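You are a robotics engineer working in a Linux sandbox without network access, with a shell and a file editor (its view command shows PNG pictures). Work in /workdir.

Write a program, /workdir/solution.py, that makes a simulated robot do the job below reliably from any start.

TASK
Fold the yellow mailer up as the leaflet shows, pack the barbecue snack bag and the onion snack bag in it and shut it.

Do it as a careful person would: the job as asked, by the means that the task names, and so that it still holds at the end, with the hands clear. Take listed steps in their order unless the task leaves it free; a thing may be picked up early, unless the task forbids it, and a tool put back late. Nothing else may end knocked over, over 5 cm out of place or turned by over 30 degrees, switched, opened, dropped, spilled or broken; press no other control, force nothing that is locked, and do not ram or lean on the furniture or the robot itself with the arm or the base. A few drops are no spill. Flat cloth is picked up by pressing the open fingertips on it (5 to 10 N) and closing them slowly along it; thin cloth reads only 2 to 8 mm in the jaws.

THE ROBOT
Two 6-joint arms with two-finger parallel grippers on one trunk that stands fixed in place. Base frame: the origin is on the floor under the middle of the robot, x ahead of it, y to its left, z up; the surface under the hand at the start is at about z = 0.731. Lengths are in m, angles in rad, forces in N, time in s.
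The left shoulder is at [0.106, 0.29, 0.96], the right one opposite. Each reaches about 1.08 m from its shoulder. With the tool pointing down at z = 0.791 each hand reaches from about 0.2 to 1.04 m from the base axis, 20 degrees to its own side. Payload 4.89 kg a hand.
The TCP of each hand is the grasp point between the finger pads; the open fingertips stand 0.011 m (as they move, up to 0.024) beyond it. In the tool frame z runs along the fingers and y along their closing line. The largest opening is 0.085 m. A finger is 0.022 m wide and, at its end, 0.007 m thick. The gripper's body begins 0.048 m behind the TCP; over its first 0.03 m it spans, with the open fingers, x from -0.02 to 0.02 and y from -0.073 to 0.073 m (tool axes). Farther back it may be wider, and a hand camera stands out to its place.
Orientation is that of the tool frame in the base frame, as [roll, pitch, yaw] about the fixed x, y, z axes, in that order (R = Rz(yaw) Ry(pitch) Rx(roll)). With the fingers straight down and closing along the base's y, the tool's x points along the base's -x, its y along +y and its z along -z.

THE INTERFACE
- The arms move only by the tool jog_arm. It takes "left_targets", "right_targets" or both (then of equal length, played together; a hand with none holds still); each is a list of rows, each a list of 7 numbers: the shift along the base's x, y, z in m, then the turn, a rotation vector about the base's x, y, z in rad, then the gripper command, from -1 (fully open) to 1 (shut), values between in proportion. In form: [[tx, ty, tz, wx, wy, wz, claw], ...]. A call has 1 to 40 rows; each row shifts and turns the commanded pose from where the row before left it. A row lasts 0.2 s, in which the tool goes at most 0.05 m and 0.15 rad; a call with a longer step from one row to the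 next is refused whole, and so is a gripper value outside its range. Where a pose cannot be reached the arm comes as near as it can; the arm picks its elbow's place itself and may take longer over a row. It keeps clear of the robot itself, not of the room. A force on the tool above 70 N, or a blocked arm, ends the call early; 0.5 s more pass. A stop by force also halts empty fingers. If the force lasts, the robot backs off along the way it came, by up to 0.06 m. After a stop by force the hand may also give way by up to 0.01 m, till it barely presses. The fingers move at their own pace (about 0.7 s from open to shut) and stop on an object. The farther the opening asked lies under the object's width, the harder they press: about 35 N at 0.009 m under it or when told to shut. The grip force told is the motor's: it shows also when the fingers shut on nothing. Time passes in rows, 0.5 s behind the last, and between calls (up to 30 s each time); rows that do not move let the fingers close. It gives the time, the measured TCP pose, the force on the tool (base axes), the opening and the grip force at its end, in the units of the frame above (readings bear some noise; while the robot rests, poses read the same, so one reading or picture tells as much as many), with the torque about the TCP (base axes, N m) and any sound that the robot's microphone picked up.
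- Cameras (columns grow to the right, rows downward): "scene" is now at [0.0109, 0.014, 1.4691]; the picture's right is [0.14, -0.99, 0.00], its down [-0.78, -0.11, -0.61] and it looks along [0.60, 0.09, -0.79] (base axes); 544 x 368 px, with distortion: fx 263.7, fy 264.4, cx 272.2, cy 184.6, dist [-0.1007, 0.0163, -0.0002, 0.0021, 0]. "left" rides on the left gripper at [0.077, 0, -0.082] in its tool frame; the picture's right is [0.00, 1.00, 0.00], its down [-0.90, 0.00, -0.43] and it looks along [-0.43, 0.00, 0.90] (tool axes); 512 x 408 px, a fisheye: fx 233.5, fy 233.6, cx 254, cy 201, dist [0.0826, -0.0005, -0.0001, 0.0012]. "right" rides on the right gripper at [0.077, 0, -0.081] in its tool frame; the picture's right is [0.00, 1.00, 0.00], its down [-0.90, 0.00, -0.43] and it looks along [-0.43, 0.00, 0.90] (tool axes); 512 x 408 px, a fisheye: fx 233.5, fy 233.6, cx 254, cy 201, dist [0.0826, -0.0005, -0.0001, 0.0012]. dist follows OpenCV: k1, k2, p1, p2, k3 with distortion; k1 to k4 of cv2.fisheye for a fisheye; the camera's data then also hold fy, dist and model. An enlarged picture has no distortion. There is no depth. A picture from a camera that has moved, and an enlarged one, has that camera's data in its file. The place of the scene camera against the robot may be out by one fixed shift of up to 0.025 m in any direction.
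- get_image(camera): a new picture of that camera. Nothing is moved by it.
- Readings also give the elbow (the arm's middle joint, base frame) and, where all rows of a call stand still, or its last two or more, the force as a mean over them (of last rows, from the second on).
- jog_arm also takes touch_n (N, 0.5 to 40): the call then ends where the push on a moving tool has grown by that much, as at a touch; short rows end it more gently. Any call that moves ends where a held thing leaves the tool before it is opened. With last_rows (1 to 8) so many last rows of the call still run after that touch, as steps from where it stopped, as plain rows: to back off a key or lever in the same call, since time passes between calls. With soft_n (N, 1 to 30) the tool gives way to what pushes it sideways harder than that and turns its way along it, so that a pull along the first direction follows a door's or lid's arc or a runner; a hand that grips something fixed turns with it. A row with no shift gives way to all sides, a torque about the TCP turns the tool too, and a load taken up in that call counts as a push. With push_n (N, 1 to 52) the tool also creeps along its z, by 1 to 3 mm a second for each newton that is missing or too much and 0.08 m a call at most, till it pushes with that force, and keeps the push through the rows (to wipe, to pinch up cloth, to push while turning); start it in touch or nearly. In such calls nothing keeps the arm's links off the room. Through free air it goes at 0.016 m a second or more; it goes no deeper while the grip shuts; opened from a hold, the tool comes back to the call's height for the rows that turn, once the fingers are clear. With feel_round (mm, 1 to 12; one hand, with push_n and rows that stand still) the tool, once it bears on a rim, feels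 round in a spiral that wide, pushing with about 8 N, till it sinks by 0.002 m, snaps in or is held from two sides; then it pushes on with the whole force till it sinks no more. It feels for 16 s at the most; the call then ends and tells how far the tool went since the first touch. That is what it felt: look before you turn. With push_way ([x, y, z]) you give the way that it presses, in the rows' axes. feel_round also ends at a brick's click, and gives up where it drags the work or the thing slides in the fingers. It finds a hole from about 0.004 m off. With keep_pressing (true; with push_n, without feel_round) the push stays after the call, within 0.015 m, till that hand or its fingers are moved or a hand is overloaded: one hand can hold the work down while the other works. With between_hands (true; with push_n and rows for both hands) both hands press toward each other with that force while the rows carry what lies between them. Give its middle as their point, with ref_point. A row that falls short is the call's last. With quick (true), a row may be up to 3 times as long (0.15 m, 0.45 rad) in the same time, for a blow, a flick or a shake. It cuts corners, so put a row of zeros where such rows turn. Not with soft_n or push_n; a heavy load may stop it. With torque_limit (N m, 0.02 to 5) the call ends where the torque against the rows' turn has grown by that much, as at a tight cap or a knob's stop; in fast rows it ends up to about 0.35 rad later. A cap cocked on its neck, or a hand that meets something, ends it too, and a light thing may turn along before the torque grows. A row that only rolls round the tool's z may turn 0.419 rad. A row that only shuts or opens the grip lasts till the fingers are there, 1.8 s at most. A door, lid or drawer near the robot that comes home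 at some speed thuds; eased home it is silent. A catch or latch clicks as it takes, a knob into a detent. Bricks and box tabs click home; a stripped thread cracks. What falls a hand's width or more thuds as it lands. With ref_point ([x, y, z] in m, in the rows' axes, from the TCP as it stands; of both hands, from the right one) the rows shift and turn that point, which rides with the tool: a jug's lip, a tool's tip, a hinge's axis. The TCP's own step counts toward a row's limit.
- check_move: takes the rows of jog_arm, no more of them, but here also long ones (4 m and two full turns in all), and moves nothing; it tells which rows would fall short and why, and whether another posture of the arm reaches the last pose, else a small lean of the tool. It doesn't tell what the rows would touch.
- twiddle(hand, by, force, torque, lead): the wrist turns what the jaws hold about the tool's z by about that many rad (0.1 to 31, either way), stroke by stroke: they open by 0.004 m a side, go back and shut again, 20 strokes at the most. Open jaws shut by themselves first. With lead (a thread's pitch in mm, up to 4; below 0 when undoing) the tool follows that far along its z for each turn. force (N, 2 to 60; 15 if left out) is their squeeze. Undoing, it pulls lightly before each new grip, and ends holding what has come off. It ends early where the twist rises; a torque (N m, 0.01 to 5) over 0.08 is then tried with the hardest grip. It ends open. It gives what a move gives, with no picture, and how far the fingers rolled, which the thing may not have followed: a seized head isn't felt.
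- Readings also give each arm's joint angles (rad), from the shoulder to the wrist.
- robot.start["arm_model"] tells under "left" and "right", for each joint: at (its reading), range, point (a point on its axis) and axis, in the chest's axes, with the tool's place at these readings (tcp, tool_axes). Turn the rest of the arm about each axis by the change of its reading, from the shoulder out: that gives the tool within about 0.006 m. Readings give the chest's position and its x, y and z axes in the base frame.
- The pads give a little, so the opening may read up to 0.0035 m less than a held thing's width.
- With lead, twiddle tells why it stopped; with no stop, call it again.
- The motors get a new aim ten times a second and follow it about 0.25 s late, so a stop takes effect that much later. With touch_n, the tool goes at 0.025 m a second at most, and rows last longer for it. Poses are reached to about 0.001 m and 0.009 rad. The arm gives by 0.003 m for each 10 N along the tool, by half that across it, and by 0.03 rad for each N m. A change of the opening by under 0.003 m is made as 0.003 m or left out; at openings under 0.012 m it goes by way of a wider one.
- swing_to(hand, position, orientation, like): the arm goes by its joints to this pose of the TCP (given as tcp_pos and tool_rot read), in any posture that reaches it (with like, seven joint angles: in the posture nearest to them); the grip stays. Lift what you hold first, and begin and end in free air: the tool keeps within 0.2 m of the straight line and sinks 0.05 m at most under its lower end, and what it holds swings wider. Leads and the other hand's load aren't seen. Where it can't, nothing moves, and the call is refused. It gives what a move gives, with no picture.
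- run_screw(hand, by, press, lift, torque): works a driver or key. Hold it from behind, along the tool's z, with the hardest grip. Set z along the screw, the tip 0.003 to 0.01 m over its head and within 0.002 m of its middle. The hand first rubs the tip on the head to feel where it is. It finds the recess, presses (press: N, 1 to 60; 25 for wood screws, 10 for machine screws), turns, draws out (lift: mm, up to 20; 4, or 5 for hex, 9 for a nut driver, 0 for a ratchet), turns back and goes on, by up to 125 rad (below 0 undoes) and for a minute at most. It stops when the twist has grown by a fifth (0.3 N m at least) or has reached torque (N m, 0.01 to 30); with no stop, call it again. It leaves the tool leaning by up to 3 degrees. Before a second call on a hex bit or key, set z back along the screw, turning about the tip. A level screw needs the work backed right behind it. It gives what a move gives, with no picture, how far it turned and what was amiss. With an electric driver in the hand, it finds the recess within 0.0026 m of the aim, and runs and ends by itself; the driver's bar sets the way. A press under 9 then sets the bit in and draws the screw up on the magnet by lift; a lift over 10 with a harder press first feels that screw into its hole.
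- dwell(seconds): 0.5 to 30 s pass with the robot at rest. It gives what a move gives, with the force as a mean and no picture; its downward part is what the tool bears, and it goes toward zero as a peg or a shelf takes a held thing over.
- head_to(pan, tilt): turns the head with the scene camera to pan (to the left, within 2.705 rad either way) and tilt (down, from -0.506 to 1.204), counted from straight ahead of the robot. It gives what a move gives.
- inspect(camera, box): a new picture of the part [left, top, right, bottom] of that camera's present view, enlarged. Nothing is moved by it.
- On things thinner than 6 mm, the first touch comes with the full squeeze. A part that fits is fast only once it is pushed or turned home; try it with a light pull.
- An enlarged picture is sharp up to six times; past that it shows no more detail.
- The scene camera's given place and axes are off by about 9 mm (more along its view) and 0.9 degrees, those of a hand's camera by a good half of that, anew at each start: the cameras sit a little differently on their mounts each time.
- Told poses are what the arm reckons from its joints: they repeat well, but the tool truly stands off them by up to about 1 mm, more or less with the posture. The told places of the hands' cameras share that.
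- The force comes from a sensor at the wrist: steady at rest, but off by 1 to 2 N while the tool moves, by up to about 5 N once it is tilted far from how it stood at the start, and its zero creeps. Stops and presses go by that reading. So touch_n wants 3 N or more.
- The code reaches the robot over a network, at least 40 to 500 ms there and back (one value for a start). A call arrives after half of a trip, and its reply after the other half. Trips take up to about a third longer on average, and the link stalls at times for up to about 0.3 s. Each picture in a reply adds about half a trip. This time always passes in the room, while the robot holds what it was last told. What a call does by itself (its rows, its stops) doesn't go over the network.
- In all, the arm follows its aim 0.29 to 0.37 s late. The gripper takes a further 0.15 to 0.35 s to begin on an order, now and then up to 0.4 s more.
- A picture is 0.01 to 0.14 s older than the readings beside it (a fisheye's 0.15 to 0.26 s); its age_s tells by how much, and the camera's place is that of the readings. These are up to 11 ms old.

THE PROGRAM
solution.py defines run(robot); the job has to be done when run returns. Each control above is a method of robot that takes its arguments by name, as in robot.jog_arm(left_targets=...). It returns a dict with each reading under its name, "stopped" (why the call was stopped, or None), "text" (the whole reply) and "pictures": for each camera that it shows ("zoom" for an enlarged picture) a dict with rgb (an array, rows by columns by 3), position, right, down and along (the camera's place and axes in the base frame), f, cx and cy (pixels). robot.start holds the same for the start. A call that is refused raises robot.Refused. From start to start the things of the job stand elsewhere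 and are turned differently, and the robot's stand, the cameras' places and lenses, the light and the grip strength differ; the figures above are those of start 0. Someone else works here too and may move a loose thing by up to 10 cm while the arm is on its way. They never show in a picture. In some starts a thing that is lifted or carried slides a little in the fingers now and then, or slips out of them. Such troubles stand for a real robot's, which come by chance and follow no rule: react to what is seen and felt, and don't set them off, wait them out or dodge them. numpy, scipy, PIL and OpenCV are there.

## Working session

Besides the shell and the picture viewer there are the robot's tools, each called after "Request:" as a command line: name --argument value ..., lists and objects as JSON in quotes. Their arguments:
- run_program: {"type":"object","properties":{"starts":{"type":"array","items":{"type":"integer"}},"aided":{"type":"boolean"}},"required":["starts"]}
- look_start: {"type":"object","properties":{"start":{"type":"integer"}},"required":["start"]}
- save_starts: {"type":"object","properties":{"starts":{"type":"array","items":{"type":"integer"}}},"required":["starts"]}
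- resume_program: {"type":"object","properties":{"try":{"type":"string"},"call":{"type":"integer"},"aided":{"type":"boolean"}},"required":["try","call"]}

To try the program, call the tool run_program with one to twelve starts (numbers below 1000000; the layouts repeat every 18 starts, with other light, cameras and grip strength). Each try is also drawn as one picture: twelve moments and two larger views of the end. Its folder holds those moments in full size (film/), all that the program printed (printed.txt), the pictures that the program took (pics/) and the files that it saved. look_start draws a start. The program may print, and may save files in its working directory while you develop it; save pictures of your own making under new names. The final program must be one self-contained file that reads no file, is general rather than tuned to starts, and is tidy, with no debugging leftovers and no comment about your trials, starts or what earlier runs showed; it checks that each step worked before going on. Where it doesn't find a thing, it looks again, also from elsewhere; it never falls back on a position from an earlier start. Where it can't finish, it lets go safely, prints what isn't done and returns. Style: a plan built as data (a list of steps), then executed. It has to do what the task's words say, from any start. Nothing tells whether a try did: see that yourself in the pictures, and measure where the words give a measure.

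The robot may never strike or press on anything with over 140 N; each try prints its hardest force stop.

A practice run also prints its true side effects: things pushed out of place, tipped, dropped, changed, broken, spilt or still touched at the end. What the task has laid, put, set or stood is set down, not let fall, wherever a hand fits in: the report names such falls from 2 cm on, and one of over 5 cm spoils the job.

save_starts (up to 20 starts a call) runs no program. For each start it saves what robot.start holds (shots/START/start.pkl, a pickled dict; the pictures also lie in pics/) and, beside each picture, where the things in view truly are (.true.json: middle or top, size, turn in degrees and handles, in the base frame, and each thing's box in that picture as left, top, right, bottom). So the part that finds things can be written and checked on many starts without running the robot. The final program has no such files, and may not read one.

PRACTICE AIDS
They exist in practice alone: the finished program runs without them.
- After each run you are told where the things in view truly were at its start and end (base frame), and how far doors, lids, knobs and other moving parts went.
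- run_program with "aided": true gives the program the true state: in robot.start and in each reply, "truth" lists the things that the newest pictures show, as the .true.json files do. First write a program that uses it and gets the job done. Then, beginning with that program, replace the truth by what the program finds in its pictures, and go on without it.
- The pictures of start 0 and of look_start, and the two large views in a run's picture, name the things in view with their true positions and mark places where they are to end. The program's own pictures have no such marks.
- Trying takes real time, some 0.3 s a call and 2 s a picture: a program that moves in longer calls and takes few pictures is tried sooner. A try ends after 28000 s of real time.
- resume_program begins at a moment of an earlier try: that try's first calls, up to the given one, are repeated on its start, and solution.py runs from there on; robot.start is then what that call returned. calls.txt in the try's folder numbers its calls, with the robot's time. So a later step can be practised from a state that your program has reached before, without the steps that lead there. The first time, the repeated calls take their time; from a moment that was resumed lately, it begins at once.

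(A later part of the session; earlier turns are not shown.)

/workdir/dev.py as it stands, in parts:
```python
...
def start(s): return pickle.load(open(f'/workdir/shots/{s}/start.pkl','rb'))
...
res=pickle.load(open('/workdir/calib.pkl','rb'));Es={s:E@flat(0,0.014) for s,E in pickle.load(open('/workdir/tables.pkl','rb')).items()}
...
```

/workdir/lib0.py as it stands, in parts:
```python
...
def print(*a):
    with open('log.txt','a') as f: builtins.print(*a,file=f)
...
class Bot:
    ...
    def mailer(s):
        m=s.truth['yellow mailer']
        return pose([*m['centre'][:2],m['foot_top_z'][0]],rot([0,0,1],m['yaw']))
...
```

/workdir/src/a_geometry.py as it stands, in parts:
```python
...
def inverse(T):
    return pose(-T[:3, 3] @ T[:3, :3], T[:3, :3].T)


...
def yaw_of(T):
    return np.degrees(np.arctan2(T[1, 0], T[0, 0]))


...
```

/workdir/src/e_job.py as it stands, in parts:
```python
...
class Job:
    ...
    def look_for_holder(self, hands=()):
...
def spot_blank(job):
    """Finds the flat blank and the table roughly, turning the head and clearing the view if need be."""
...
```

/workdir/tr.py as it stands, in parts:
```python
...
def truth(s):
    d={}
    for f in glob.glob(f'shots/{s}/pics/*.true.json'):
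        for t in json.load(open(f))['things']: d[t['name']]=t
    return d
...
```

```bash
cd /workdir && cat src/d_arms.py src/e_job.py
```

```text
# ---------------------------------------------------------------- the robot

class Arms:
    """Turns moves into rows, and keeps the readings."""

    def __init__(self, robot):
        self.robot, self.reading = robot, robot.start
        self.aim = {hand: self.measured(hand) for hand in HANDS}
        self.width = {hand: self.reading[hand + '_width'] for hand in HANDS}
        self.clicks = 0

    def measured(self, hand):
        return pose(self.reading[hand + '_tcp_pos'], Rotation.from_euler('xyz', self.reading[hand + '_tool_rot']).as_matrix())

    def force(self, hand):
        return np.array(self.reading[hand + '_force'])

    def call(self, control, **arguments):
        try:
            reply = getattr(self.robot, control)(**arguments)
        except self.robot.Refused as refusal:
            raise Trouble(f'{control} was refused: {refusal}')
        if 'left_tcp_pos' in reply:
            self.reading = reply
        self.clicks += sum(line.count('click') for line in reply['text'].split('\n') if 'heard' in line)
        return reply

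    def view(self, camera, box=None):
        if box is None:
            picture = self.call('get_image', camera=camera)['pictures'][camera]
        else:
            picture = self.call('inspect', camera=camera, box=[int(b) for b in box])['pictures']['zoom']
        balls = [body_balls(hand, self.measured(hand)[None], self.reading[hand + '_width'])[0] for hand in HANDS]
        return View(camera, picture, np.vstack(balls))

    def track(self, motion, frame):
        """The pose and the opening of each moving hand, row by row."""
        track = {hand: [] for hand in motion.paths}
        now = dict(self.aim)
        for i in range(max(1, *map(len, motion.paths.values()))):
            goal = {hand: frame @ path[min(i, len(path) - 1)] if len(path) else now[hand] for hand, path in motion.paths.items()}
            ways = np.linalg.norm([difference(now[hand], goal[hand]) for hand in goal], axis=2)
            count = max(1, int(np.ceil((ways / [motion.speed, 0.7]).max() / 0.2)))
            for hand in goal:
                widths = motion.widths.get(hand, [self.width[hand]])
                track[hand] += [(blend(now[hand], goal[hand], (k + 1) / count), widths[min(i, len(widths) - 1)]) for k in range(count)]
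            now.update(goal)
        return {hand: rows + rows[-1:] * round(motion.wait / 0.2) for hand, rows in track.items()}

    def follow(self, track, **options):
        """Runs a track. Tells whether a touch ended it."""
        while any(track.values()):
            targets = {}
            for hand, rows in track.items():
                targets[hand + '_targets'] = []
                for T, self.width[hand] in rows[:40]:
                    claw = np.clip(1 - self.width[hand] / 0.0425, -1, 1)
                    targets[hand + '_targets'].append([float(v) for v in np.r_[(*difference(self.aim[hand], T), claw)]])
                    self.aim[hand] = T
            reply = self.call('jog_arm', **targets, **options)
            astray = max(np.linalg.norm(difference(self.aim[hand], self.measured(hand))[0]) for hand in track) > 0.012
            if reply['stopped'] or astray:
                self.aim = {hand: self.measured(hand) for hand in HANDS}
            done = 40
            if reply['stopped'] and 'held thing' in reply['text']:
                # Springy card that leaves a finger ends a call, too; what a hand really holds is checked elsewhere.
                row = re.search(r'in row (\d+)', reply['text'])
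                done = max(1, int(row.group(1)) - 1) if row else 1
                track = {hand: rows[:done] + self.way_back(hand, rows[done:] or rows[-1:]) for hand, rows in track.items()}
            elif reply['stopped'] and 'touch_n' in options:
                return True
            elif reply['stopped'] or astray:
                raise Trouble(f"an arm fell short of its way ({reply['stopped'] or 'out of reach'})")
            track = {hand: rows[done:] for hand, rows in track.items()}
        return False

    def way_back(self, hand, rows):
        """Rows from where a stop left the hand onto the rest of its track."""
        return [(blend(self.aim[hand], rows[0][0], part), rows[0][1]) for part in (0.25, 0.5, 0.75)] + rows


# ---------------------------------------------------------------- the job

PLACE = {'x': 0.02, 'y': 0.02, 'yaw': 6}


def strayed(before, after):
    """How far a thing's outer parts have moved."""
    shift, turn = difference(place_of(before), place_of(after))
    return np.linalg.norm(shift) + 0.12 * np.linalg.norm(turn)


def well_seen(fits, share=0.6):
    return len(fits) >= 30 and fits.mean() >= share


class Job:
    """What is known of the table and the things on it, and the moves and looks that rest on that."""

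    def __init__(self, robot):
        self.arms = Arms(robot)
        self.wide = self.table = self.mailer = self.holder = None
        self.pockets = {}

    def view(self, camera, state, points=None):
        """A new picture; of the scene camera, one enlarged to the points."""
        box = None
        if camera == 'scene' and points is not None:
            at, size = self.wide.pixels(points, state), np.array(self.wide.rgb.shape[1::-1])
            box = [*np.clip(at.min(0) - 14, 0, size - 40), *np.clip(at.max(0) + 14, 40, size)]
        view = self.arms.view(camera, box)
        if camera == 'scene' and box is None:
            self.wide = view
        if self.table is not None:
            view.balance(self.table, state)
        return view

    def views(self, state, hands=()):
        points = np.vstack([put(T, outline) for _, T, outline in shown_faces(state, np.zeros(3))])
        return [self.view(camera, state, points) for camera in ('scene', *hands)]

    def locate(self, state, spreads, hands=(), others=(), share=0.6):
        """A thing's state from new pictures (None if they don't show it), and those pictures."""
        for span, turns in ((0.06, (-8, -4, 0, 4, 8)), (0.2, range(-60, 61, 4))):
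            yaws = [state['yaw'] + turn for turn in turns]
            if span > 0.1:
                state = search(self.view('scene', state), state, span, yaws, others, self.on_table)[0]
            views = self.views(state, hands)
            found, _, fits = fit(views, state, spreads)
            if not well_seen(fits, 0.85):
                other, _, other_fits = fit(views, search(views[0], state, 0.06, yaws, others)[0], spreads)
                if other_fits.sum() > 1.1 * fits.sum():
                    found, fits = other, other_fits
            if well_seen(fits, share):
                return found, views
        return None, views

    def look(self, hands=(), loose=()):
        """Finds the mailer anew, with the angles of its standing walls and of the loose panels."""
        spreads = {**PLACE, **{wall: 3 for wall in ('front', 'back') if wall in self.mailer}, **{name: 10 for name in loose}}
        found, views = self.locate(self.mailer, spreads, hands)
        if found is None:
            raise Trouble('the mailer is not to be seen in the shape it should have')
        self.mailer = found
        return views

    def confirm(self, result):
        """Looks whether the panels have come to these angles."""
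        moved = [name for name, angle in result.items() if abs(angle - self.mailer.get(name, 0)) > 30]
        self.mailer = {**self.mailer, **result}
        if moved:
            self.look(HANDS, [name for name in moved if name in ('front', 'back')])

    def on_table(self, points):
        return abs(put(inverse(self.table), points)[..., 1] - 0.19) < 0.18

    def look_for_holder(self, hands=()):
        guess = self.holder
        if guess is None:
            view, yaws = self.view('scene', self.mailer), range(0, 180, 10)
            blank = {**self.mailer, 'shape': holder_shape, 'contrast': 0.35, 'filled': (-1, 1)}
            spots = put(self.table, [(x, 0.19, 0) for x in (-0.35, 0, 0.35, 0.7)])
            guess = max((search(view, {**blank, 'x': x, 'y': y}, 0.19, yaws, [self.mailer], self.on_table)
                         for x, y, _ in spots), key=lambda found: found[1])[0]
        spreads = {**PLACE, **{('lean', s): 6 for s in guess['filled']}}
        found, views = self.locate(guess, spreads, hands, [self.mailer], 0.45)
        if found is None:
            raise Trouble('the holder with the bags is not to be seen')
        self.holder = found
        return views

    def room(self, hand, poses):
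        """How far the arm keeps from the end of its reach, the table, the holder and the things at the back."""
        balls = body_balls(hand, poses)[:, 12:]
        arm = balls[:, :15]
        _, y, z = np.moveaxis(put(inverse(self.table), arm[..., :3]), -1, 0)
        size = [PLATE[0] / 2, PLATE[1] / 2, PLATE[2] + BAG[2] if self.holder['filled'] else POCKET[2]]
        beside = np.maximum(abs(put(inverse(place_of(self.holder)), balls[..., :3])) - size, 0)
        return min(joint_room(hand, poses).min(), (np.linalg.norm(beside, axis=-1) - balls[..., 3]).min(),
                   (np.hypot(np.minimum(y, 0), np.maximum(z, 0)) - arm[..., 3]).min(),
                   (np.hypot(np.maximum(0.37 - y, 0), np.maximum(z - 0.15, 0)) - arm[..., 3]).min(),
                   (np.hypot(np.maximum(0.47 - y, 0), np.maximum(z - 0.3, 0)) - arm[..., 3]).min())

    def way_room(self, hand, way):
        """The room along a way and in getting there and back, less a little for turning the hand."""
        trips = [blend(self.arms.aim[hand], raised(end, 0.15), part) for end in (way[0], way[-1]) for part in np.linspace(0.1, 1, 10)]
        turn = np.linalg.norm(difference(self.arms.aim[hand], way[0])[1])
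        return min(0.05, self.room(hand, np.array([*trips, *way]))) - 0.003 * turn

    def card_room(self, places):
        """How far the mailer keeps from the holder at these places."""
        rings = [put(T, np.linspace(outline, np.roll(outline, -1, 0), 5)).reshape(-1, 3)
                 for _, T, outline in shown_faces({**self.mailer, 'x': 0, 'y': 0, 'z': 0, 'yaw': 0}, np.zeros(3))]
        points = np.vstack([put(inverse(place_of(self.holder)) @ M, np.vstack(rings)) for M in places])
        return np.linalg.norm(np.maximum(abs(points[:, :2]) - np.array(PLATE[:2]) / 2, 0), axis=1).min()

    def go(self, motion, frame=np.eye(4), **options):
        """Makes one move and checks what it should lead to. Tells whether a touch ended it."""
        arms = self.arms
        track = arms.track(motion, frame)
        for hand, rows in track.items():
            if joint_room(hand, rows[-1][0][None])[0] < -0.012:
                raise Trouble(f'the {hand} hand cannot reach there')
        hand, before = next(iter(track)), {hand: arms.force(hand) for hand in HANDS}
        touched = arms.follow(track, **options)
        if any(np.linalg.norm(arms.force(h)) > max(30, np.linalg.norm(before[h]) + 3) for h in HANDS):
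            raise Trouble('something is in the way')
        if motion.check == 'pressing' and (arms.force(hand) - before[hand])[2] < 3:
            raise Trouble('the fingers do not press on the card')
        if motion.check == 'card' and not 0.0008 < arms.reading[hand + '_width'] < 0.005:
            raise Trouble('the fingers have not got the card')
        if motion.check == 'clicked' and not arms.clicks:
            raise Trouble('the tabs did not click home')
        return touched

    def act(self, motion):
        """Brings the hands near, makes sure that the mailer is still there, and goes through with the motion."""
        for _ in range(4):
            before, first = self.mailer, motion(self.mailer)[0]
            self.go(first, place_of(before))
            self.look()
            if strayed(before, self.mailer) < 0.012:
                break
            self.park(list(first.paths))
        else:
            raise Trouble('the mailer does not stay put')
        first, *rest = motion(self.mailer)
        if strayed(before, self.mailer) > 0.002:
            rest.insert(0, first._replace(paths={hand: path[-1:] for hand, path in first.paths.items()}))
        self.arms.clicks = 0
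        for step in rest:
            self.go(step, place_of(self.mailer))

    def hover(self, hand, T):
        """Takes the open hand to a pose for a picture, or as near as it reaches."""
        for _ in range(20):
            if joint_room(hand, T[None])[0] < 0.02:
                T = pose(0.02 * unit([0.5, 0.3 if hand == 'left' else -0.3, T[2, 3]] - T[:3, 3])) @ T
        self.go(move(hand, T, 0.085, wait=0.4))

    def park(self, hands=HANDS):
        """Takes the hands up and aside."""
        robot, middle = put(inverse(self.table), [np.zeros(3), place_of(self.mailer)[:3, 3]])[:, 0]
        paths = {}
        for s, hand in SIDE.items():
            if hand in hands:
                x = max(middle + 0.3, robot + 0.15) if s > 0 else min(middle - 0.3, robot - 0.45)
                rest, now = self.table @ pose([x, 0.08, 0.27], tool(s * 10)), self.arms.aim[hand]
                paths[hand] = [raised(now, max(0, rest[2, 3] - now[2, 3])), rest]
        self.go(Move(paths, {}, 0.22, 0, None))


# ---------------------------------------------------------------- surveying

SURVEY_POSES = ((0.17, -0.08, -10), (0.04, -0.08, -140), (0.17, 0.05, -60))


def spot_blank(job):
    """Finds the flat blank and the table roughly, turning the head and clearing the view if need be."""
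    arms = job.arms
    guess = {'shape': mailer_shape, 'contrast': 0.7, 'x': 0.65, 'y': 0.05, 'z': 0.731, 'yaw': 0}
    for pan in (None, 0.0, 0.5, -0.5):
        if pan is not None:
            job.go(Move({hand: [pose([0.45, -s * 0.6, 1.08], tool(0, 0, 180))] for s, hand in SIDE.items()}, {}, 0.2, 0, None))
            arms.call('head_to', pan=pan, tilt=0.85)
        view = job.view('scene', guess)
        found, score = search(view, guess, 0.55, range(-180, 180, 5))
        if score > 0.55:
            job.mailer = fit([view], found, PLACE)[0]
            job.table = find_table(view, job.mailer)
            return
    raise Trouble('the flat mailer is not to be seen')


def feel_height(job):
    """The table's height, from a touch on the middle of the blank."""
    T = finger(put(place_of(job.mailer), [0, 0.02, CARD]), tool(0, 0, 180))
    job.go(move('left', [raised(T, 0.12), raised(T, 0.035)], 0, speed=0.15))
    if not job.go(move('left', raised(T, -0.025), speed=0.015), touch_n=4):
        raise Trouble('the table is not where it seemed')
    job.go(move('left', raised(job.arms.aim['left'], -0.002), speed=0.01))
    height = put(job.arms.measured('left'), [0, 0, tip_length(0)])[2] - CARD
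    job.go(move('left', raised(T, 0.05)))
    return height


def survey(job):
    """Finds the blank, the table and the holder, and learns from the blank how the cameras sit."""
    job.table = job.holder = None
    spot_blank(job)
    rough, views = job.mailer, []
    job.park()
    for s, hand in ((1, 'right'), (-1, 'left')):
        for x, y, bearing in SURVEY_POSES:
            job.hover(hand, place_of({**rough, 'yaw': -90}) @ handed(pose([x, y, 0.24], tool(0, 0, bearing)), s))
            views.append(job.view(hand, rough))
        if hand == 'right':
            job.park([hand])
    state = search(views[-2], rough, 0.16, rough['yaw'] + np.arange(-30, 31, 3))[0]
    job.mailer = fit(views[-2:-1], state, {**PLACE, 'z': 0.01})[0]
    state = {**job.mailer, 'z': feel_height(job)}
    job.park()
    shift = (place_of(state) - place_of(rough))[:3, 3]
    state.update(zip(mount_keys('scene'), shift @ job.wide.told[:3, :3]))
    views += job.views(state)
    mounts = {key: spread for camera, off in (('scene', 0.02), ('left', 0.006), ('right', 0.006))
              for key, spread in zip(mount_keys(camera), [off] * 3 + [1] * 3)}
    job.mailer = fit(views, state, {**PLACE, **mounts}, (0.025, 0.02, 0.014, 0.009, 0.006, 0.004, 0.003, 0.003))[0]
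    if not all(well_seen(fit([view], job.mailer, PLACE, [0.003])[2], 0.7) for view in views):
        raise Trouble('the pictures of the mailer do not agree')
    near = pose(shift) @ job.table
    view = job.view('scene', job.mailer, plane_grid(near, -0.3, 0.31, -0.06, 0.07, 0.06).reshape(-1, 3))
    job.table = find_table(view, job.mailer, near)
    job.look_for_holder()


# ---------------------------------------------------------------- moving the mailer

def glide(A, B):
    """Mailer poses from A to B."""
    return [blend(A, B, part) for part in np.linspace(0, 1, int(abs(yaw_of(inverse(A) @ B)) / 4) + 3)]


def sliding_way(job, goal, corner):
    """The blank's way toward the goal, as far as the hands stay side by side with the right one in this corner."""
    now, end = inverse(job.table) @ place_of(job.mailer), inverse(job.table) @ goal
    yaw = yaw_of(now)
    line = (yaw + np.degrees(np.arctan2(corner[1], corner[0])) + 180) % 360 - 180
    if abs(line) > 72:
        return None
    last = np.clip(0, yaw - line - 68, yaw - line + 68)
    yaws = np.linspace(yaw, last, int(abs(yaw - last) / 3) + 2)
    depths = [max(end[1, 3], 0.036 + abs(put(flat(0, 0, a), [*corner, 0])[1])) for a in yaws]
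    x = min(now[0, 3], end[0, 3])
    while x > now[0, 3] - 0.2 and job.card_room([job.table @ flat(x, y, a) for y, a in zip(depths, yaws)]) < 0.02:
        x -= 0.01
    return job.table @ np.array([now, flat(x, now[1, 3], yaw), *map(flat, [x] * len(yaws), depths, yaws)] + [end] * int(last == 0))


def slide_blank(job, goal):
    """Moves the flat blank toward the goal with a fingertip in each of two opposite inner corners."""
    choices = []
    for corner in rectangle(0.274, 0.117):
        way = sliding_way(job, goal, corner)
        if way is not None:
            tips, rooms = {}, []
            for s, hand in SIDE.items():
                options = [finger([*(s * corner + np.sign(s * corner) * half_finger(np.eye(3)[:2], R, 0)), 0], R)
                           for R in (tool(0, 0, bearing) for bearing in (-90, 0, 90, 180))]
                tips[hand] = max(options, key=lambda T: job.way_room(hand, way @ T))
                rooms.append(job.way_room(hand, way @ tips[hand]))
            choices.append((min(rooms) - 0.002 * abs(yaw_of(inverse(goal) @ way[-1])), way, tips))
    _, way, tips = max(choices, key=lambda choice: choice[0])

    def both(places, z, **how):
        return together(*(move(hand, places @ raised(tips[hand], z), 0, **how) for hand in HANDS))

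    here = np.eye(4)
    job.act(lambda angles: [both([raised(here, 0.11), here], 0.05), both(here, 0.008, speed=0.08), both(here, -0.0012, speed=0.02)])
    job.go(both(way[1:], -0.0012, speed=0.07))
    job.go(both(way[-1], 0.06))
    return way[-1]


def drag_by_wall(job, goal):
    """Moves the mailer to the goal by its front wall."""
    def grip(camera):
        return front_grip(job.mailer['front'], -0.03, 0, camera)

    def way(camera):
        return np.array(glide(place_of(job.mailer), goal)) @ grip(camera)

    if job.card_room(glide(place_of(job.mailer), goal)[1:]) < min(0.008, job.card_room([place_of(job.mailer)])):
        goal = pose(-0.06 * job.table[:3, 0]) @ place_of(job.mailer)
    camera = max((0, 180), key=lambda c: job.way_room('left', way(c)))
    job.act(lambda angles: grasp('left', grip(camera), 0.045, 0.07, [pose([0, -0.03, 0.23]) @ grip(camera)]))
    job.go(move('left', way(camera), speed=0.09))
    for step in release('left', goal @ grip(camera), 0.08):
        job.go(step)
    return goal


def bring(job, site, motions):
    """Brings the mailer to a place of the site that leaves the arms room for these motions."""
    angles = {'front': 87, 'back': 86, 'flap': 68, **job.mailer}
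    moves = [step for motion in motions for step in motion(angles)]
    poses = {hand: np.vstack([step.paths[hand] for step in moves if hand in step.paths]) for hand in HANDS}
    last, pairs = {}, []
    for hand, T in ((hand, T) for step in moves for hand, path in step.paths.items() for T in path):
        last[hand] = T
        pairs += [[last[h] for h in HANDS]] if len(last) == 2 else []
    pairs = np.array([pair for i, pair in enumerate(pairs) if i % 5 == 0 or np.abs(np.subtract(pair, pairs[i - 1])[:, :3, 3]).max() > 0.04])
    poses['left'] = np.vstack([poses['left'], [backed(front_grip(90, -0.03, 0, 0), way) for way in (0, 0.15)]])

    def room(M):
        least = min(0.05, 2 * job.card_room([M]), *(job.room(hand, M @ poses[hand]) for hand in HANDS))
        left, right = (body_balls(hand, M @ pairs[:, i])[:, 4:31] for i, hand in enumerate(HANDS))
        apart = np.linalg.norm(left[:, :, None, :3] - right[:, None, :, :3], axis=-1) - left[:, :, None, 3] - right[:, None, :, 3]
        return min(least, apart.min())

    for _ in range(5):
        now = inverse(job.table) @ place_of(job.mailer)
        depths = site.depths(yaw_of(now))
        on_site = min(site.yaws) - 4 < yaw_of(now) < max(site.yaws) + 4 and min(depths) - 0.006 < now[1, 3] < max(depths) + 0.006
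        if on_site and room(job.table @ now) > 0.03:
            return
        holder = put(inverse(job.table), place_of(job.holder)[:3, 3])[0]
        places = [flat(holder - gap, y, yaw) for gap in np.arange(site.gap, 0.55, 0.03) for yaw in site.yaws for y in site.depths(yaw)]
        goal = job.table @ max(places, key=lambda M: room(job.table @ M) - 0.01 * np.linalg.norm(M - now))
        if on_site and room(job.table @ now) > room(goal) - 0.008:
            return
        reached = (drag_by_wall if 'front' in job.mailer else slide_blank)(job, goal)
        job.mailer = {**job.mailer, 'x': reached[0, 3], 'y': reached[1, 3], 'yaw': yaw_of(reached)}
        job.park()
        job.look()
    raise Trouble('the mailer does not come to its place')


# ---------------------------------------------------------------- packing

def over_box(x, z, width=0.018, y=-0.007):
    return finger([x, y, z], tool(0, -3), width)


def packing_reach(angles):
    return [move('right', [over_box(x, z) for x in (-0.056, 0.056) for z in (0.05, 0.17)]), move('left', finger([-0.3, 0, 0.25], tool()))]


def name_pockets(job, view):
    """The barbecue bag is the redder of the two."""
    def redness(s):
        inside = plane_grid(pocket_pose(job.holder, s) @ pose([0, 0, 0], turned([1, 0, 0], 90)), -0.024, 0.025, 0.06, 0.095, 0.002)
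        red, green, blue = np.moveaxis(np.log(view.colours(inside, job.holder) + 6), -1, 0)
        return np.mean(3 * red - 2 * green - blue)

    s = max((-1, 1), key=redness)
    job.pockets = {'barbecue': s, 'onion': -s}


def grip_gently(job, widths):
    """Closes the right hand step by step till it squeezes a little."""
    for width in widths:
        job.go(move('right', width=width, wait=0.4))
        if job.arms.reading['right_gripper_force'] > 6:
            return
    raise Trouble('the fingers have not got the bag')


def carry(job, motion, frame=np.eye(4), **options):
    touched = job.go(motion, frame, **options)
    if job.arms.reading['right_gripper_force'] < 2.5:
        raise Trouble('the bag has slipped out')
    return touched


def take_from_holder(job, flavour):
    def above(bearing):
        return place_of(job.holder) @ finger([0, 0, 0.18], tool(0, 0, bearing))

    for _ in range(4):
        before = job.holder
        bearing = max((0, 180), key=lambda b: -above(b)[:3, 0] @ place_of(job.mailer)[:3, 1])
        job.go(move('right', above(bearing), 0.052, wait=0.4))
        views = job.look_for_holder(['right'])
        if strayed(before, job.holder) < 0.02:
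            break
    if not job.pockets:
        name_pockets(job, views[-1])
    s = job.pockets[flavour]
    R, bag = above(bearing)[:3, :3], pocket_pose(job.holder, s)
    top, grip = finger(put(bag, [0, 0, 0.1]), R, 0.018), finger(put(bag, [0, 0, 0.081]), R, 0.018)
    job.go(move('right', raised(top, 0.035)))
    job.go(move('right', [top, grip], speed=0.06))
    grip_gently(job, (0.021, 0.018, 0.015, 0.012))
    job.holder = {**job.holder, 'filled': tuple(k for k in job.holder['filled'] if k != s)}
    carry(job, move('right', raised(grip, 0.12), speed=0.1))


def lay_in_box(job, s):
    """Stands the bag at one end of the box and lays it over toward the middle, between the opening fingers."""
    for _ in range(4):
        before = job.mailer
        carry(job, move('right', [over_box(0.1, 0.2, y=-0.03), over_box(s * 0.056, 0.18, y=-0.02)]), place_of(before))
        job.look(['right'])
        if strayed(before, job.mailer) < 0.012:
            break
    M = place_of(job.mailer)
    carry(job, move('right', [over_box(s * 0.056, 0.16), over_box(s * 0.056, 0.1)], speed=0.08), M)
    carry(job, move('right', over_box(s * 0.056, 0.055), speed=0.025), M, touch_n=3)
    height = put(inverse(M) @ job.arms.aim['right'], [0, 0, tip_length(0.018)])[2]
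    rows, low = np.linspace((s * 0.056, height, 0.024), (s * 0.02, 0.052, 0.07), 12), 0.04 - s * 0.004
    job.go(move('right', [over_box(*row) for row in rows], rows[:, 2]), M)
    job.go(move('right', [over_box(s * 0.012, low, 0.07), over_box(-s * 0.008, low, 0.07)], speed=0.03), M)
    job.go(move('right', [over_box(-s * 0.008, 0.12, 0.07, -0.015), over_box(0, 0.15, 0.07, -0.03)], speed=0.1, wait=0.4), M)


def pack(job, flavour, s):
    take_from_holder(job, flavour)
    lay_in_box(job, s)
    job.look(['right'])
```

```bash
cd /workdir && cat src/f_plan.py; cat dev.py; cat dry2.py; cat dry.sh; cat lg.sh; cat mk.sh
```

```text
# ---------------------------------------------------------------- the plan

# Where a step can be done: the least gap to the holder, the yaws, and for a yaw the distances from the table's edge.
Site = namedtuple('Site', 'gap yaws depths')
FRONT_OVERHANGS = Site(0.41, [0], lambda yaw: [0.095])
FLAP_OVERHANGS = Site(0.41, [-115, -125, -135, -145], lambda yaw: [-0.042 - put(flat(0, 0, yaw), [0.04, 0.304, 0])[1]])
ON_TABLE = Site(0.27, range(-40, 25, 8), lambda yaw: [0.09, 0.13, 0.17])

# A step is a task of its own, or a list of acts: motions, each with the crease angles that it leaves.
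# The mailer is first brought to the site, where there is room for those motions and for the further ones.
Step = namedtuple('Step', 'name site acts task further', defaults=[None, (), None, ()])


def ear_acts(s):
    return [(on_side(s, hold_front), {'front': 87}), (on_side(s, fold_front_ear), {SIDE[s] + ' front ear': 88}),
            (on_side(s, hold_lid), {'back': 90}), (on_side(s, fold_back_ear), {SIDE[s] + ' back ear': 88, 'back': 86})]


def wall_acts(s):
    locked = {name: 89.5 for name in PANELS if name in ('front', 'back') or SIDE[s] in name and 'wing' not in name}
    return [(on_side(s, hold_lid), {'back': 90}), (on_side(s, roll_side), locked)]


WING_ACTS = [(hold_lid_low, {}), (fold_first_wing, {'right wing': 91}), (fold_flap, {'flap': 67}),
             (hold_flap, {}), (fold_second_wing, {'left wing': 91})]
LID_ACTS = [(pin_rim, {}), (shut_lid, {'lid': 90, 'flap': 90})]
TO_THE_END = [packing_reach] + [motion for motion, _ in WING_ACTS + LID_ACTS]

PLAN = [
    Step('find the mailer and the bags', task=survey),
    Step('raise the front wall', FRONT_OVERHANGS, [(pin_for_front, {}), (raise_front, {'front': 87})]),
    Step('raise the back wall', FLAP_OVERHANGS, [(on_side(-1, pin_for_back), {}), (on_side(-1, raise_back), {'back': 85})]),
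    Step('fold the left ears in', ON_TABLE, ear_acts(-1)),
    Step('fold the right ears in', ON_TABLE, ear_acts(1), further=[roll_side]),
    Step('roll the right side wall in and lock it', ON_TABLE, wall_acts(1)),
    Step('roll the left side wall in and lock it', ON_TABLE, wall_acts(-1)),
    Step('pack the barbecue snack bag', ON_TABLE, task=lambda job: pack(job, 'barbecue', 1), further=TO_THE_END),
    Step('pack the onion snack bag', ON_TABLE, task=lambda job: pack(job, 'onion', -1), further=[packing_reach]),
    Step('fold the wings and the tuck flap in', ON_TABLE, WING_ACTS),
    Step('shut the lid', ON_TABLE, LID_ACTS),
]


def perform(job, step):
    if step.site:
        bring(job, step.site, [motion for motion, _ in step.acts] + list(step.further))
    if step.task:
        step.task(job)
    for motion, result in step.acts:
        job.act(motion)
        job.confirm(result)
    job.park()


def run(robot):
    job = Job(robot)
    for step in PLAN:
        perform(job, step)
import glob,pickle,json,time,sys
from PIL import Image
for f in sorted(glob.glob('/workdir/src/[a-y]_*.py')): exec(compile(open(f).read(),f,'exec'))
from tr import truth
np.set_printoptions(precision=4,suppress=True,linewidth=200)
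def start(s): return pickle.load(open(f'/workdir/shots/{s}/start.pkl','rb'))
def ballsof(r):
    out=[]
    for h in HANDS:
        T=pose(r[h+'_tcp_pos'],Rotation.from_euler('xyz',r[h+'_tool_rot']).as_matrix());out+=[hand_balls(T[None],r[h+'_width'])[0],arm_balls(h,T[None])[0]]
    return np.vstack(out)
def overlay(v,st,k=2):
    im=cv2.resize(v.rgb.astype(np.uint8),None,fx=k,fy=k,interpolation=cv2.INTER_CUBIC)
    n,s,at,no,sc=outline_marks(v,st)
    if len(at):
        o=warm_edges(v,at,no,np.maximum(0.003*sc,2.5),st)
        for p,e,c in zip(at,o,sc): cv2.circle(im,tuple(int(round(x)) for x in (p+.5)*k-.5),1,(0,0,255) if abs(e)<max(1.2,.0025*c) else (255,0,0),-1)
    return im
def tile(ims,cols,out='/workdir/pics/m.png',scale=1):
    ims=[cv2.resize(np.ascontiguousarray(i).astype(np.uint8),None,fx=scale,fy=scale,interpolation=cv2.INTER_AREA) for i in ims]
    h=max(i.shape[0] for i in ims);w=max(i.shape[1] for i in ims);W=np.zeros((h*-(-len(ims)//cols),w*cols,3),np.uint8)
    for k,i in enumerate(ims): W[h*(k//cols):,w*(k%cols):][:i.shape[0],:i.shape[1]]=i if i.ndim==3 else i[...,None]
    Image.fromarray(W).save(out)

from cam import load
res=pickle.load(open('/workdir/calib.pkl','rb'));Es={s:E@flat(0,0.014) for s,E in pickle.load(open('/workdir/tables.pkl','rb')).items()}
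def wire(v,st,k=2):
    im=cv2.resize(v.rgb.astype(np.uint8),None,fx=k,fy=k,interpolation=cv2.INTER_CUBIC)
    for n,T,o in shown_faces(st,v.place(st)[:3,3]):
        ring=np.vstack([np.linspace(a,b,4,endpoint=False) for a,b in zip(o,np.roll(o,-1,0))])
        cv2.polylines(im,[((v.pixels(put(T,ring),st)+.5)*k-.5).round().astype(np.int32)],True,(0,0,255),1)
    return im
exec(open('dev.py').read())
import functools,traceback
from scipy.spatial import cKDTree
c=open('chk.py').read();reach=tip_length;exec(c[c.index('def grid'):c.index('def clear')])
@functools.lru_cache(None)
def cloud(w): return np.vstack(list(gripper(w).values()))[::4]
class Fake:
    Refused=KeyError
    def __init__(s,n):
        s.start=start(n);s.r={k:v for k,v in s.start.items() if k!='pictures'};s.t=0;s.n=n;s.low={}
        s.T={h:pose(s.r[h+'_tcp_pos'],Rotation.from_euler('xyz',s.r[h+'_tool_rot']).as_matrix()) for h in HANDS}
    def jog_arm(s,left_targets=None,right_targets=None,**k):
        J=s.job;tr={};ws={};N=len(left_targets or right_targets);s.t+=N*.2+.8
        for h,rows in zip(HANDS,(left_targets,right_targets)):
            tr[h]=[];ws[h]=[]
            for q in rows or [None]*N:
                if q: s.T[h]=pose(s.T[h][:3,3]+q[:3],Rotation.from_rotvec(q[3:6]).as_matrix()@s.T[h][:3,:3]);s.r[h+'_width']=round((1-q[6])*.0425,3)
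                tr[h].append(s.T[h]);ws[h].append(round(min(.085,s.r[h+'_width']),3))
            tr[h]=np.array(tr[h]);s.r[h+'_tcp_pos']=s.T[h][:3,3];s.r[h+'_tool_rot']=Rotation.from_matrix(s.T[h][:3,:3]).as_euler('xyz')
        def note(what,v,lim):
            if v<lim: key=(s.tag,what);s.low[key]=min(s.low.get(key,9),v)
        B={h:np.hstack([arm_balls(h,tr[h]),hand_balls(tr[h],max(ws[h]))]) for h in HANDS}
        D=np.linalg.norm(B['left'][:,:,None,:3]-B['right'][:,None,:,:3],axis=-1)-B['left'][:,:,None,3]-B['right'][:,None,:,3];note('arms%d/%d'%np.unravel_index(D.argmin(),D.shape)[1:],D.min(),0.012)
        for h,rows in zip(HANDS,(left_targets,right_targets)):
            if not rows: continue
            note(h[0]+' joint',joint_room(h,tr[h]).min(),0.012)
            if joint_room(h,tr[h]).min()>0.012: note(h[0]+' room',s.room(h,tr[h]),0.012) if 'take_from' not in s.tag and 'grip_g' not in s.tag else 0
            fast=[i for i,q in enumerate(rows) if np.linalg.norm(q[:3])>0.025 and i%2==0]
            sh=mailer_shape(J.mailer)
            for i in fast:
                P=put(tr[h][i],cloud(ws[h][i]));A=B[h][i][12:27]
                if rows[i][2]<=0: note(h[0]+' floor',P[:,2].min()-J.mailer['z'],0.02)
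                if s.free:
                  for n,(T,o,_) in sh.items():
                    q=put(inverse(T),P);q=q[abs(q[:,2])<0.02]
                    if len(q): note(h[0]+'/'+n,polydist(q,o).min(),0.008)
                    note(h[0]+' arm/'+n,(polydist(put(inverse(T),A[:,:3]),o)-A[:,3]).min(),0.005)
        s.r.update(text='',stopped='touch' if 'touch_n' in k else None,right_gripper_force=10);return dict(s.r)
go0=Job.go
def go(job,m,frame=np.eye(4),**o):
    st=traceback.extract_stack();names=[f.name for f in st];R=job.arms.robot
    R.tag=R.step[:22]+':'+[n for n in names if n not in('go','carry')][-1]+(str(R.k) if 'act' in names else '');R.free='park' in names or 'first,' in st[-2].line or 'over_box(0.1' in st[-3:][0].line
    return go0(job,m._replace(check=None),frame,**o)
Job.go=go
act0=Job.act
def act(job,m): job.arms.robot.k+=1;act0(job,m)
Job.act=act
Job.look=Job.look_for_holder=lambda *a,**k:[None]
Job.confirm=lambda job,r,*a,**k:setattr(job,'mailer',{**job.mailer,**r})
name_pockets=lambda job,v:setattr(job,'pockets',{'barbecue':1,'onion':-1})
for f in('drag_by_wall','slide_blank'):
    def w(job,goal,f0=globals()[f]):
        r=f0(job,goal);G=inverse(job.table)@r;job.arms.robot.pl.append('%.2f,%.2f,%d'%(put(inverse(job.table),place_of(job.holder)[:3,3])[0]-G[0,3],G[1,3],round(yaw_of(G))));return r
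    globals()[f]=w
for n in map(int,sys.argv[1:]) if sys.argv[1:] else range(18):
    R=Fake(n);J=R.job=Job(R);t=truth(n)['wooden bag holder'];R.pl=[];R.room=J.room
    J.table=Es[n];J.mailer=dict(res[n],shape=mailer_shape);J.holder=dict(res[n],shape=holder_shape,x=t['centre'][0],y=t['centre'][1],yaw=t['yaw'],filled=(-1,1))
    t0=time.time()
    try:
        R.step='survey';R.k=0;J.park()
        for s, hand in ((1, 'right'), (-1, 'left')):
            for x, y, bearing in SURVEY_POSES: J.hover(hand, place_of({**J.mailer, 'yaw': -90})@handed(pose([x, y, 0.24], tool(0, 0, bearing)), s))
            J.park([hand])
        for st in PLAN[1:]: R.step=st.name;R.k=0;perform(J,st);R.pl.append('|')
    except Trouble as e: print('TROUBLE',R.tag,e)
    print(n,'%ds'%R.t,'cpu %d'%(time.time()-t0),' '.join(R.pl));print('    ','; '.join('%s %s %d'%(*k,v*1000) for k,v in R.low.items()))
#!/bin/bash
export OMP_NUM_THREADS=1 OPENBLAS_NUM_THREADS=1
(python3 dry2.py 0 1 2 3 4 5 6 7 8 > /tmp/a.txt 2>&1 & python3 dry2.py 9 10 11 12 13 14 15 16 17 > /tmp/b.txt 2>&1; wait); cat /tmp/a.txt /tmp/b.txt | grep -v '^ *$' | sed 's/ the / /g' | cut -c1-${1:-500}
#!/bin/bash
d=$(ls -d runs/*|tail -1); echo $d; sed -e "s/'//g; s/ wall//g; s/right /R/g; s/left /L/g; s/ ear/E/g; s/  */ /g" $d/log.txt | cut -c1-${1:-330}
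#!/bin/bash
cat lib0.py kin.py model.py paths.py d1.py > solution.py
cat d2.py close.py d3.py >> solution.py
cat >> solution.py <<EOF
def run(robot):
    import pickle
    b=Bot(robot)
    for c in """$* None""".split():
        pickle.dump(({k:v for k,v in b.last.items() if k!='pictures'},b.truth),open('s%.1f.pkl'%b.last['clock'],'wb'))
        print("##",c,b.last["clock"]);eval(c)
EOF
```

```bash
cd /workdir && cat tr.py cam.py mont.py; sed -n 1,80p lib0.py; ls runs/041 runs/041/pics | head -40; cat runs/041/printed.txt | tail -20; ls shots | wc -l
```

```text
import json,glob,sys
def truth(s):
    d={}
    for f in glob.glob(f'shots/{s}/pics/*.true.json'):
        for t in json.load(open(f))['things']: d[t['name']]=t
    return d
if __name__=='__main__':
    for s in range(18):
        d=truth(s)
        print(s)
        for n,t in d.items():
            if 'moves' not in t or s==1: print('   ',n,{k:v for k,v in t.items() if k not in('name','box')})
import numpy as np, json, cv2
from PIL import Image
def load(f):
    d=json.load(open(f.replace('.png','.json')));d={k:(np.array(v) if isinstance(v,list) else v) for k,v in d.items()}
    d['rgb']=np.array(Image.open(f).convert('RGB'));return d
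def project(pic,P):
    d=np.asarray(P,float)-pic['position']
    x,y,z=d@pic['right'],d@pic['down'],d@pic['along']
    k=pic.get('dist');m=pic.get('model')
    if m=='fisheye':
        r=np.hypot(x,y)+1e-12;t=np.arctan2(r,z)
        s=t*(1+k[0]*t**2+k[1]*t**4+k[2]*t**6+k[3]*t**8)/r;x,y=x*s,y*s
    else:
        x,y=x/z,y/z
        if m=='radial':
            r2=x*x+y*y;s=1+k[0]*r2+k[1]*r2**2+k[4]*r2**3
            x,y=x*s+2*k[2]*x*y+k[3]*(r2+2*x*x),y*s+k[2]*(r2+2*y*y)+2*k[3]*x*y
    return np.stack([pic['cx']+pic['f']*x,pic['cy']+pic.get('fy',pic['f'])*y],-1)
def rectify(pic,M,x0,x1,y0,y1,res=0.0005,z=0.0):
    X,Y=np.meshgrid(np.arange(x0,x1,res),np.arange(y1,y0,-res))
    P=np.stack([X,Y,X*0+z],-1)@M[:3,:3].T+M[:3,3]
    uv=project(pic,P).astype(np.float32)
    return cv2.remap(pic['rgb'],uv[...,0],uv[...,1],cv2.INTER_CUBIC)
import sys
from PIL import Image, ImageDraw
def mont(out,fs,cols=3,scale=1.0):
    ims=[Image.open(f).convert('RGB') for f in fs]
    ims=[i.resize((int(i.width*scale),int(i.height*scale)),Image.LANCZOS) for i in ims]
    w=max(i.width for i in ims);h=max(i.height for i in ims)
    rows=(len(ims)+cols-1)//cols
    W=Image.new('RGB',(w*cols,h*rows))
    for k,i in enumerate(ims):
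        W.paste(i,(w*(k%cols),h*(k//cols)))
        ImageDraw.Draw(W).text((w*(k%cols)+2,h*(k//cols)+2),fs[k].split('/')[-1],fill=(255,0,255))
    W.save(out)
if __name__=='__main__':
    mont(sys.argv[1],sys.argv[4:],int(sys.argv[2]),float(sys.argv[3]))
import numpy as np, json, time
from scipy.spatial.transform import Rotation as Rot
HANDS=('left','right')
import builtins
def print(*a):
    with open('log.txt','a') as f: builtins.print(*a,file=f)
def unit(v):
    v=np.asarray(v,float); return v/np.linalg.norm(v)
def pose(p,R=np.eye(3)):
    T=np.eye(4);T[:3,:3]=R;T[:3,3]=p;return T
def axes(z,x):
    z=unit(z);x=np.asarray(x,float);x=unit(x-z*(x@z));return np.column_stack([x,np.cross(z,x),z])
def rot(axis,deg): return Rot.from_rotvec(unit(axis)*np.radians(deg)).as_matrix()
def about(p,axis,deg):
    R=rot(axis,deg);p=np.asarray(p,float);return pose(p-R@p,R)
def claw(w): return float(np.clip(1-2*w/0.085,-1,1))
class Bot:
    def __init__(s,robot):
        s.robot=robot;s.last=robot.start
        s.cmd={h:s.meas(h) for h in HANDS}
        s.w={h:(0.0 if s.last[h+'_gripper_force']>5 else s.last[h+'_width']) for h in HANDS}
        s.truth={}
        s.note(robot.start)
    def note(s,r):
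        if 'left_tcp_pos' in r: s.last=r
        t=r.get('truth')
        if t:
            if isinstance(t,dict): t=t.get('things',[])
            s.fresh={x['name'].replace('yellow mailer ',''):x for x in t}
            s.truth.update(s.fresh)
        return r
    def meas(s,h): return pose(s.last[h+'_tcp_pos'],Rot.from_euler('xyz',s.last[h+'_tool_rot']).as_matrix())
    def force(s,h): return np.array(s.last[h+'_force'])
    def move(s,left=None,right=None,v=0.2,wv=0.7,wl=None,wr=None,hold=0,**kw):
        paths={h:p for h,p in zip(HANDS,(left,right)) if p is not None}
        ws={}
        for h,w in zip(HANDS,(wl,wr)):
            if w is not None: ws[h]=np.atleast_1d(w); paths.setdefault(h,[s.cmd[h]])
        paths={h:([p] if isinstance(p,np.ndarray) and p.ndim==2 else list(p)) for h,p in paths.items()}
        n=max(len(p) for p in paths.values())
        rows={h:[] for h in paths};cur=dict(s.cmd)
        for i in range(n):
            d={}
            for h,p in paths.items():
                T=p[min(i,len(p)-1)]
                if h in ws: s.w[h]=float(ws[h][min(i,len(ws[h])-1)])
                w=s.w[h];Q=put(np.linalg.inv(E)@T,[(a*x,c*y,z) for a in(1,-1) for c in(1,-1) for x,y,z in((.011,w/2+.0075,reach(w)),(.014,w/2+.032,reach(w)-.048),(.014,.07,-.06))]+[(.1,0,-.08)])
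                if np.maximum(Q[:,2],-Q[:,1]-0.003).min()<(-0.009 if v<0.075 or T[2,3]>cur[h][2,3] else 0.002): raise RuntimeError('floor')
                d[h]=np.r_[T[:3,3]-cur[h][:3,3],Rot.from_matrix(T[:3,:3]@cur[h][:3,:3].T).as_rotvec()];cur[h]=T
            k=max(1,int(np.ceil(max(max(np.linalg.norm(x[:3])/(v*.2),np.linalg.norm(x[3:])/(wv*.2)) for x in d.values()))))
            for h in paths: rows[h]+=[[*map(float,d[h]/k),claw(s.w[h])]]*k
        for h in paths: rows[h]+=[[0,0,0,0,0,0,claw(s.w[h])]]*hold
        N=len(next(iter(rows.values())));i=0
        while i<N:
            r=s.note(s.robot.jog_arm(**{h+'_targets':rows[h][i:i+40] for h in rows},**kw))
            extra=[l for l in r['text'].split('\n') if not l.startswith(('stops so far','left_','right_','chest','head','clock','left joints','right joints')) and 'changed by as much' not in l]
            if extra: print('   >',extra)
            if 'out of reach' in r['text']: raise RuntimeError('reach')
            if 'its limit' in r['text'] or max(np.linalg.norm(s.force(h)) for h in HANDS)>30: s.ang('force');raise RuntimeError('force')
            if r['stopped']:
                ab={}
                for h in rows:
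                    T=s.cmd[h];ab[h]=[]
                    for q in rows[h]:
                        T=pose(T[:3,3]+q[:3],Rot.from_rotvec(q[3:6]).as_matrix()@T[:3,:3]);ab[h].append(T)
                for h in HANDS: s.cmd[h]=s.meas(h)
                if 'held thing' in r['text']:
                    k=min(N-1,i+int(r['text'].split('stopped in row ')[1].split()[0])-1)
                    return s.move(**{h:ab[h][k:] for h in ab},**{'w'+h[0]:[(1-q[6])*0.0425 for q in rows[h][k:]] for h in ab},v=v*1.01,wv=wv*1.01,**kw)
                return r
            i+=40
        s.cmd=cur
        if 'push_n' in kw or 'soft_n' in kw:
            for h in paths: s.cmd[h]=s.meas(h)
        return r
    def pic(s,cam='scene'): return s.note(s.robot.get_image(camera=cam))
    def zoom(s,cam,box): return s.note(s.robot.inspect(camera=cam,box=[int(b) for b in box]))
    def mailer(s):
        m=s.truth['yellow mailer']
        return pose([*m['centre'][:2],m['foot_top_z'][0]],rot([0,0,1],m['yaw']))
18ls: cannot access 'runs/041': No such file or directory
ls: cannot access 'runs/041/pics': No such file or directory
cat: runs/041/printed.txt: No such file or directory
```

View /workdir/start0/pics/000_scene.png

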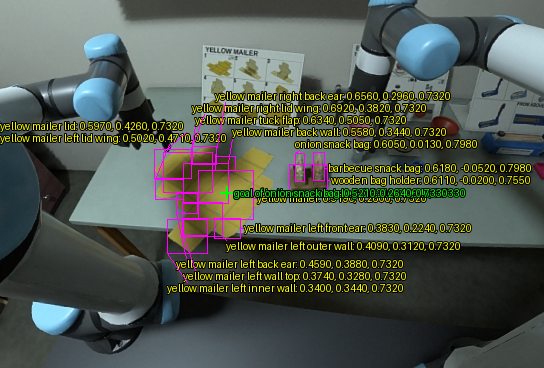

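```bash
cd /workdir && ls runs | tail -5; d=$(ls -d runs/* | tail -1); ls $d | head -30; ls $d/pics | head; tail -5 $d/calls.txt; ls pics | head -50
cat > t1.py <<'EOF'
exec(open('dev.py').read())
class R0:
    Refused=KeyError
    def __init__(s,n): s.start=start(n)
    def get_image(s,camera): return dict(s.start,text='')
    def inspect(s,camera,box): return dict(pictures={'zoom':s.start['pictures'][camera]},text='')
ims=[]
for n in map(int,sys.argv[1:]) if sys.argv[1:] else range(18):
    t0=time.time();J=Job(R0(n));spot_blank(J);t=truth(n);t1=time.time()
    m=t['yellow mailer'];h=t['wooden bag holder']
    v=J.look_for_holder()
    print(n,'%.1f %.1f'%(t1-t0,time.time()-t1),'mailer',np.round([1000*(J.mailer['x']-res[n]['x']),1000*(J.mailer['y']-res[n]['y']),J.mailer['yaw']-res[n]['yaw']],1),
      'table',np.round([1000*(inverse(Es[n])@J.table)[1,3],yaw_of(inverse(Es[n])@J.table)],1),
      'holder',np.round([1000*(J.holder['x']-h['centre'][0]),1000*(J.holder['y']-h['centre'][1]),(J.holder['yaw']-h['yaw']+90)%180-90],1))
EOF
python3 t1.py
```

```text
037_start13
038_start13
039_start13
040_start13
041_start13
calls.txt
film
film.png
log.txt
pics
printed.txt
s460.4.pkl
s495.7.pkl
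solution.py
277_zoom.json
277_zoom.png
279_scene.json
279_scene.png
280_zoom.json
280_zoom.png
282_scene.json
282_scene.png
284_scene.json
284_scene.png
245 484.9 s get_image
246 485.1 s inspect
247 495.7 s dwell
248 495.8 s get_image
249 495.9 s inspect
all0.png
all1.png
bagz.png
m.png
r.png
0 0.7 0.3 mailer [ -2.8 -11.1   0.4] table [-5.8 -0.5] holder [ 3.3 -6.4 -1.8]
1 0.7 0.3 mailer [-16.3 -11.7   0.4] table [-19.    0.5] holder [-13.7  -4.7   4.5]
2 0.7 0.3 mailer [-18.1 -16.4   0.2] table [-3.8 -0. ] holder [-7.6 -1.8 -0.7]
3 0.8 0.3 mailer [-13.5  27.3  -0.3] table [-17.3  -0.5] holder [-9.5 35.1 -1.1]
4 0.8 0.3 mailer [-42.    4.1   0.2] table [-38.2   0.5] holder [-39.4  10.4  -2.8]
5 0.8 0.4 mailer [ 7.7 16.   0.1] table [ 8.6 -0. ] holder [ 9.1 18.  -0.7]
6 0.8 0.4 mailer [-11.  -21.   -0.7] table [-6.9 -1. ] holder [-12.2 -14.8   3.2]
7 0.8 0.3 mailer [ -5.1 -10.3  -0.4] table [-6.1 -2. ] holder [-1.9 -4.3 -0.6]
8 0.8 0.3 mailer [ 4.2 -7.5  0.3] table [ 3.5 -0. ] holder [  7.6 -13.8  -0.4]
9 0.8 0.3 mailer [ 1.8 21.8 -0.5] table [-4.4 -1.5] holder [-0.5 20.  -1.6]
10 0.8 0.3 mailer [-5.  -3.6  0.8] table [-3.1  1. ] holder [4.  1.5 0.8]
11 0.8 0.4 mailer [-4.4  6.6 -0.4] table [-5.5 -1. ] holder [-7.1  1.4 -1.2]
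12 0.9 0.5 mailer [-9.4 13.4  0.1] table [-10.3  -0. ] holder [-2.6 19.6  0.1]
13 0.9 0.5 mailer [-30.2 -19.9  -0.5] table [-25.7  -0. ] holder [-26.2 -13.6  -0.2]
14 0.9 0.4 mailer [ -1.9 -22.   -1.1] table [-15.2  -1. ] holder [ -5.  -15.4  -1.1]
15 0.9 0.5 mailer [-1.4 -4.6 -0.3] table [ 1.9 -0.5] holder [0.1 0.3 2.4]
16 0.8 0.4 mailer [  3.6 -24.4   0.2] table [5.4 0.5] holder [ 11.8 -22.1   1.3]
17 0.9 0.3 mailer [ 9.8 -1.3  0.1] table [ 7.6 -0.5] holder [13.   0.9 -0.1]
```

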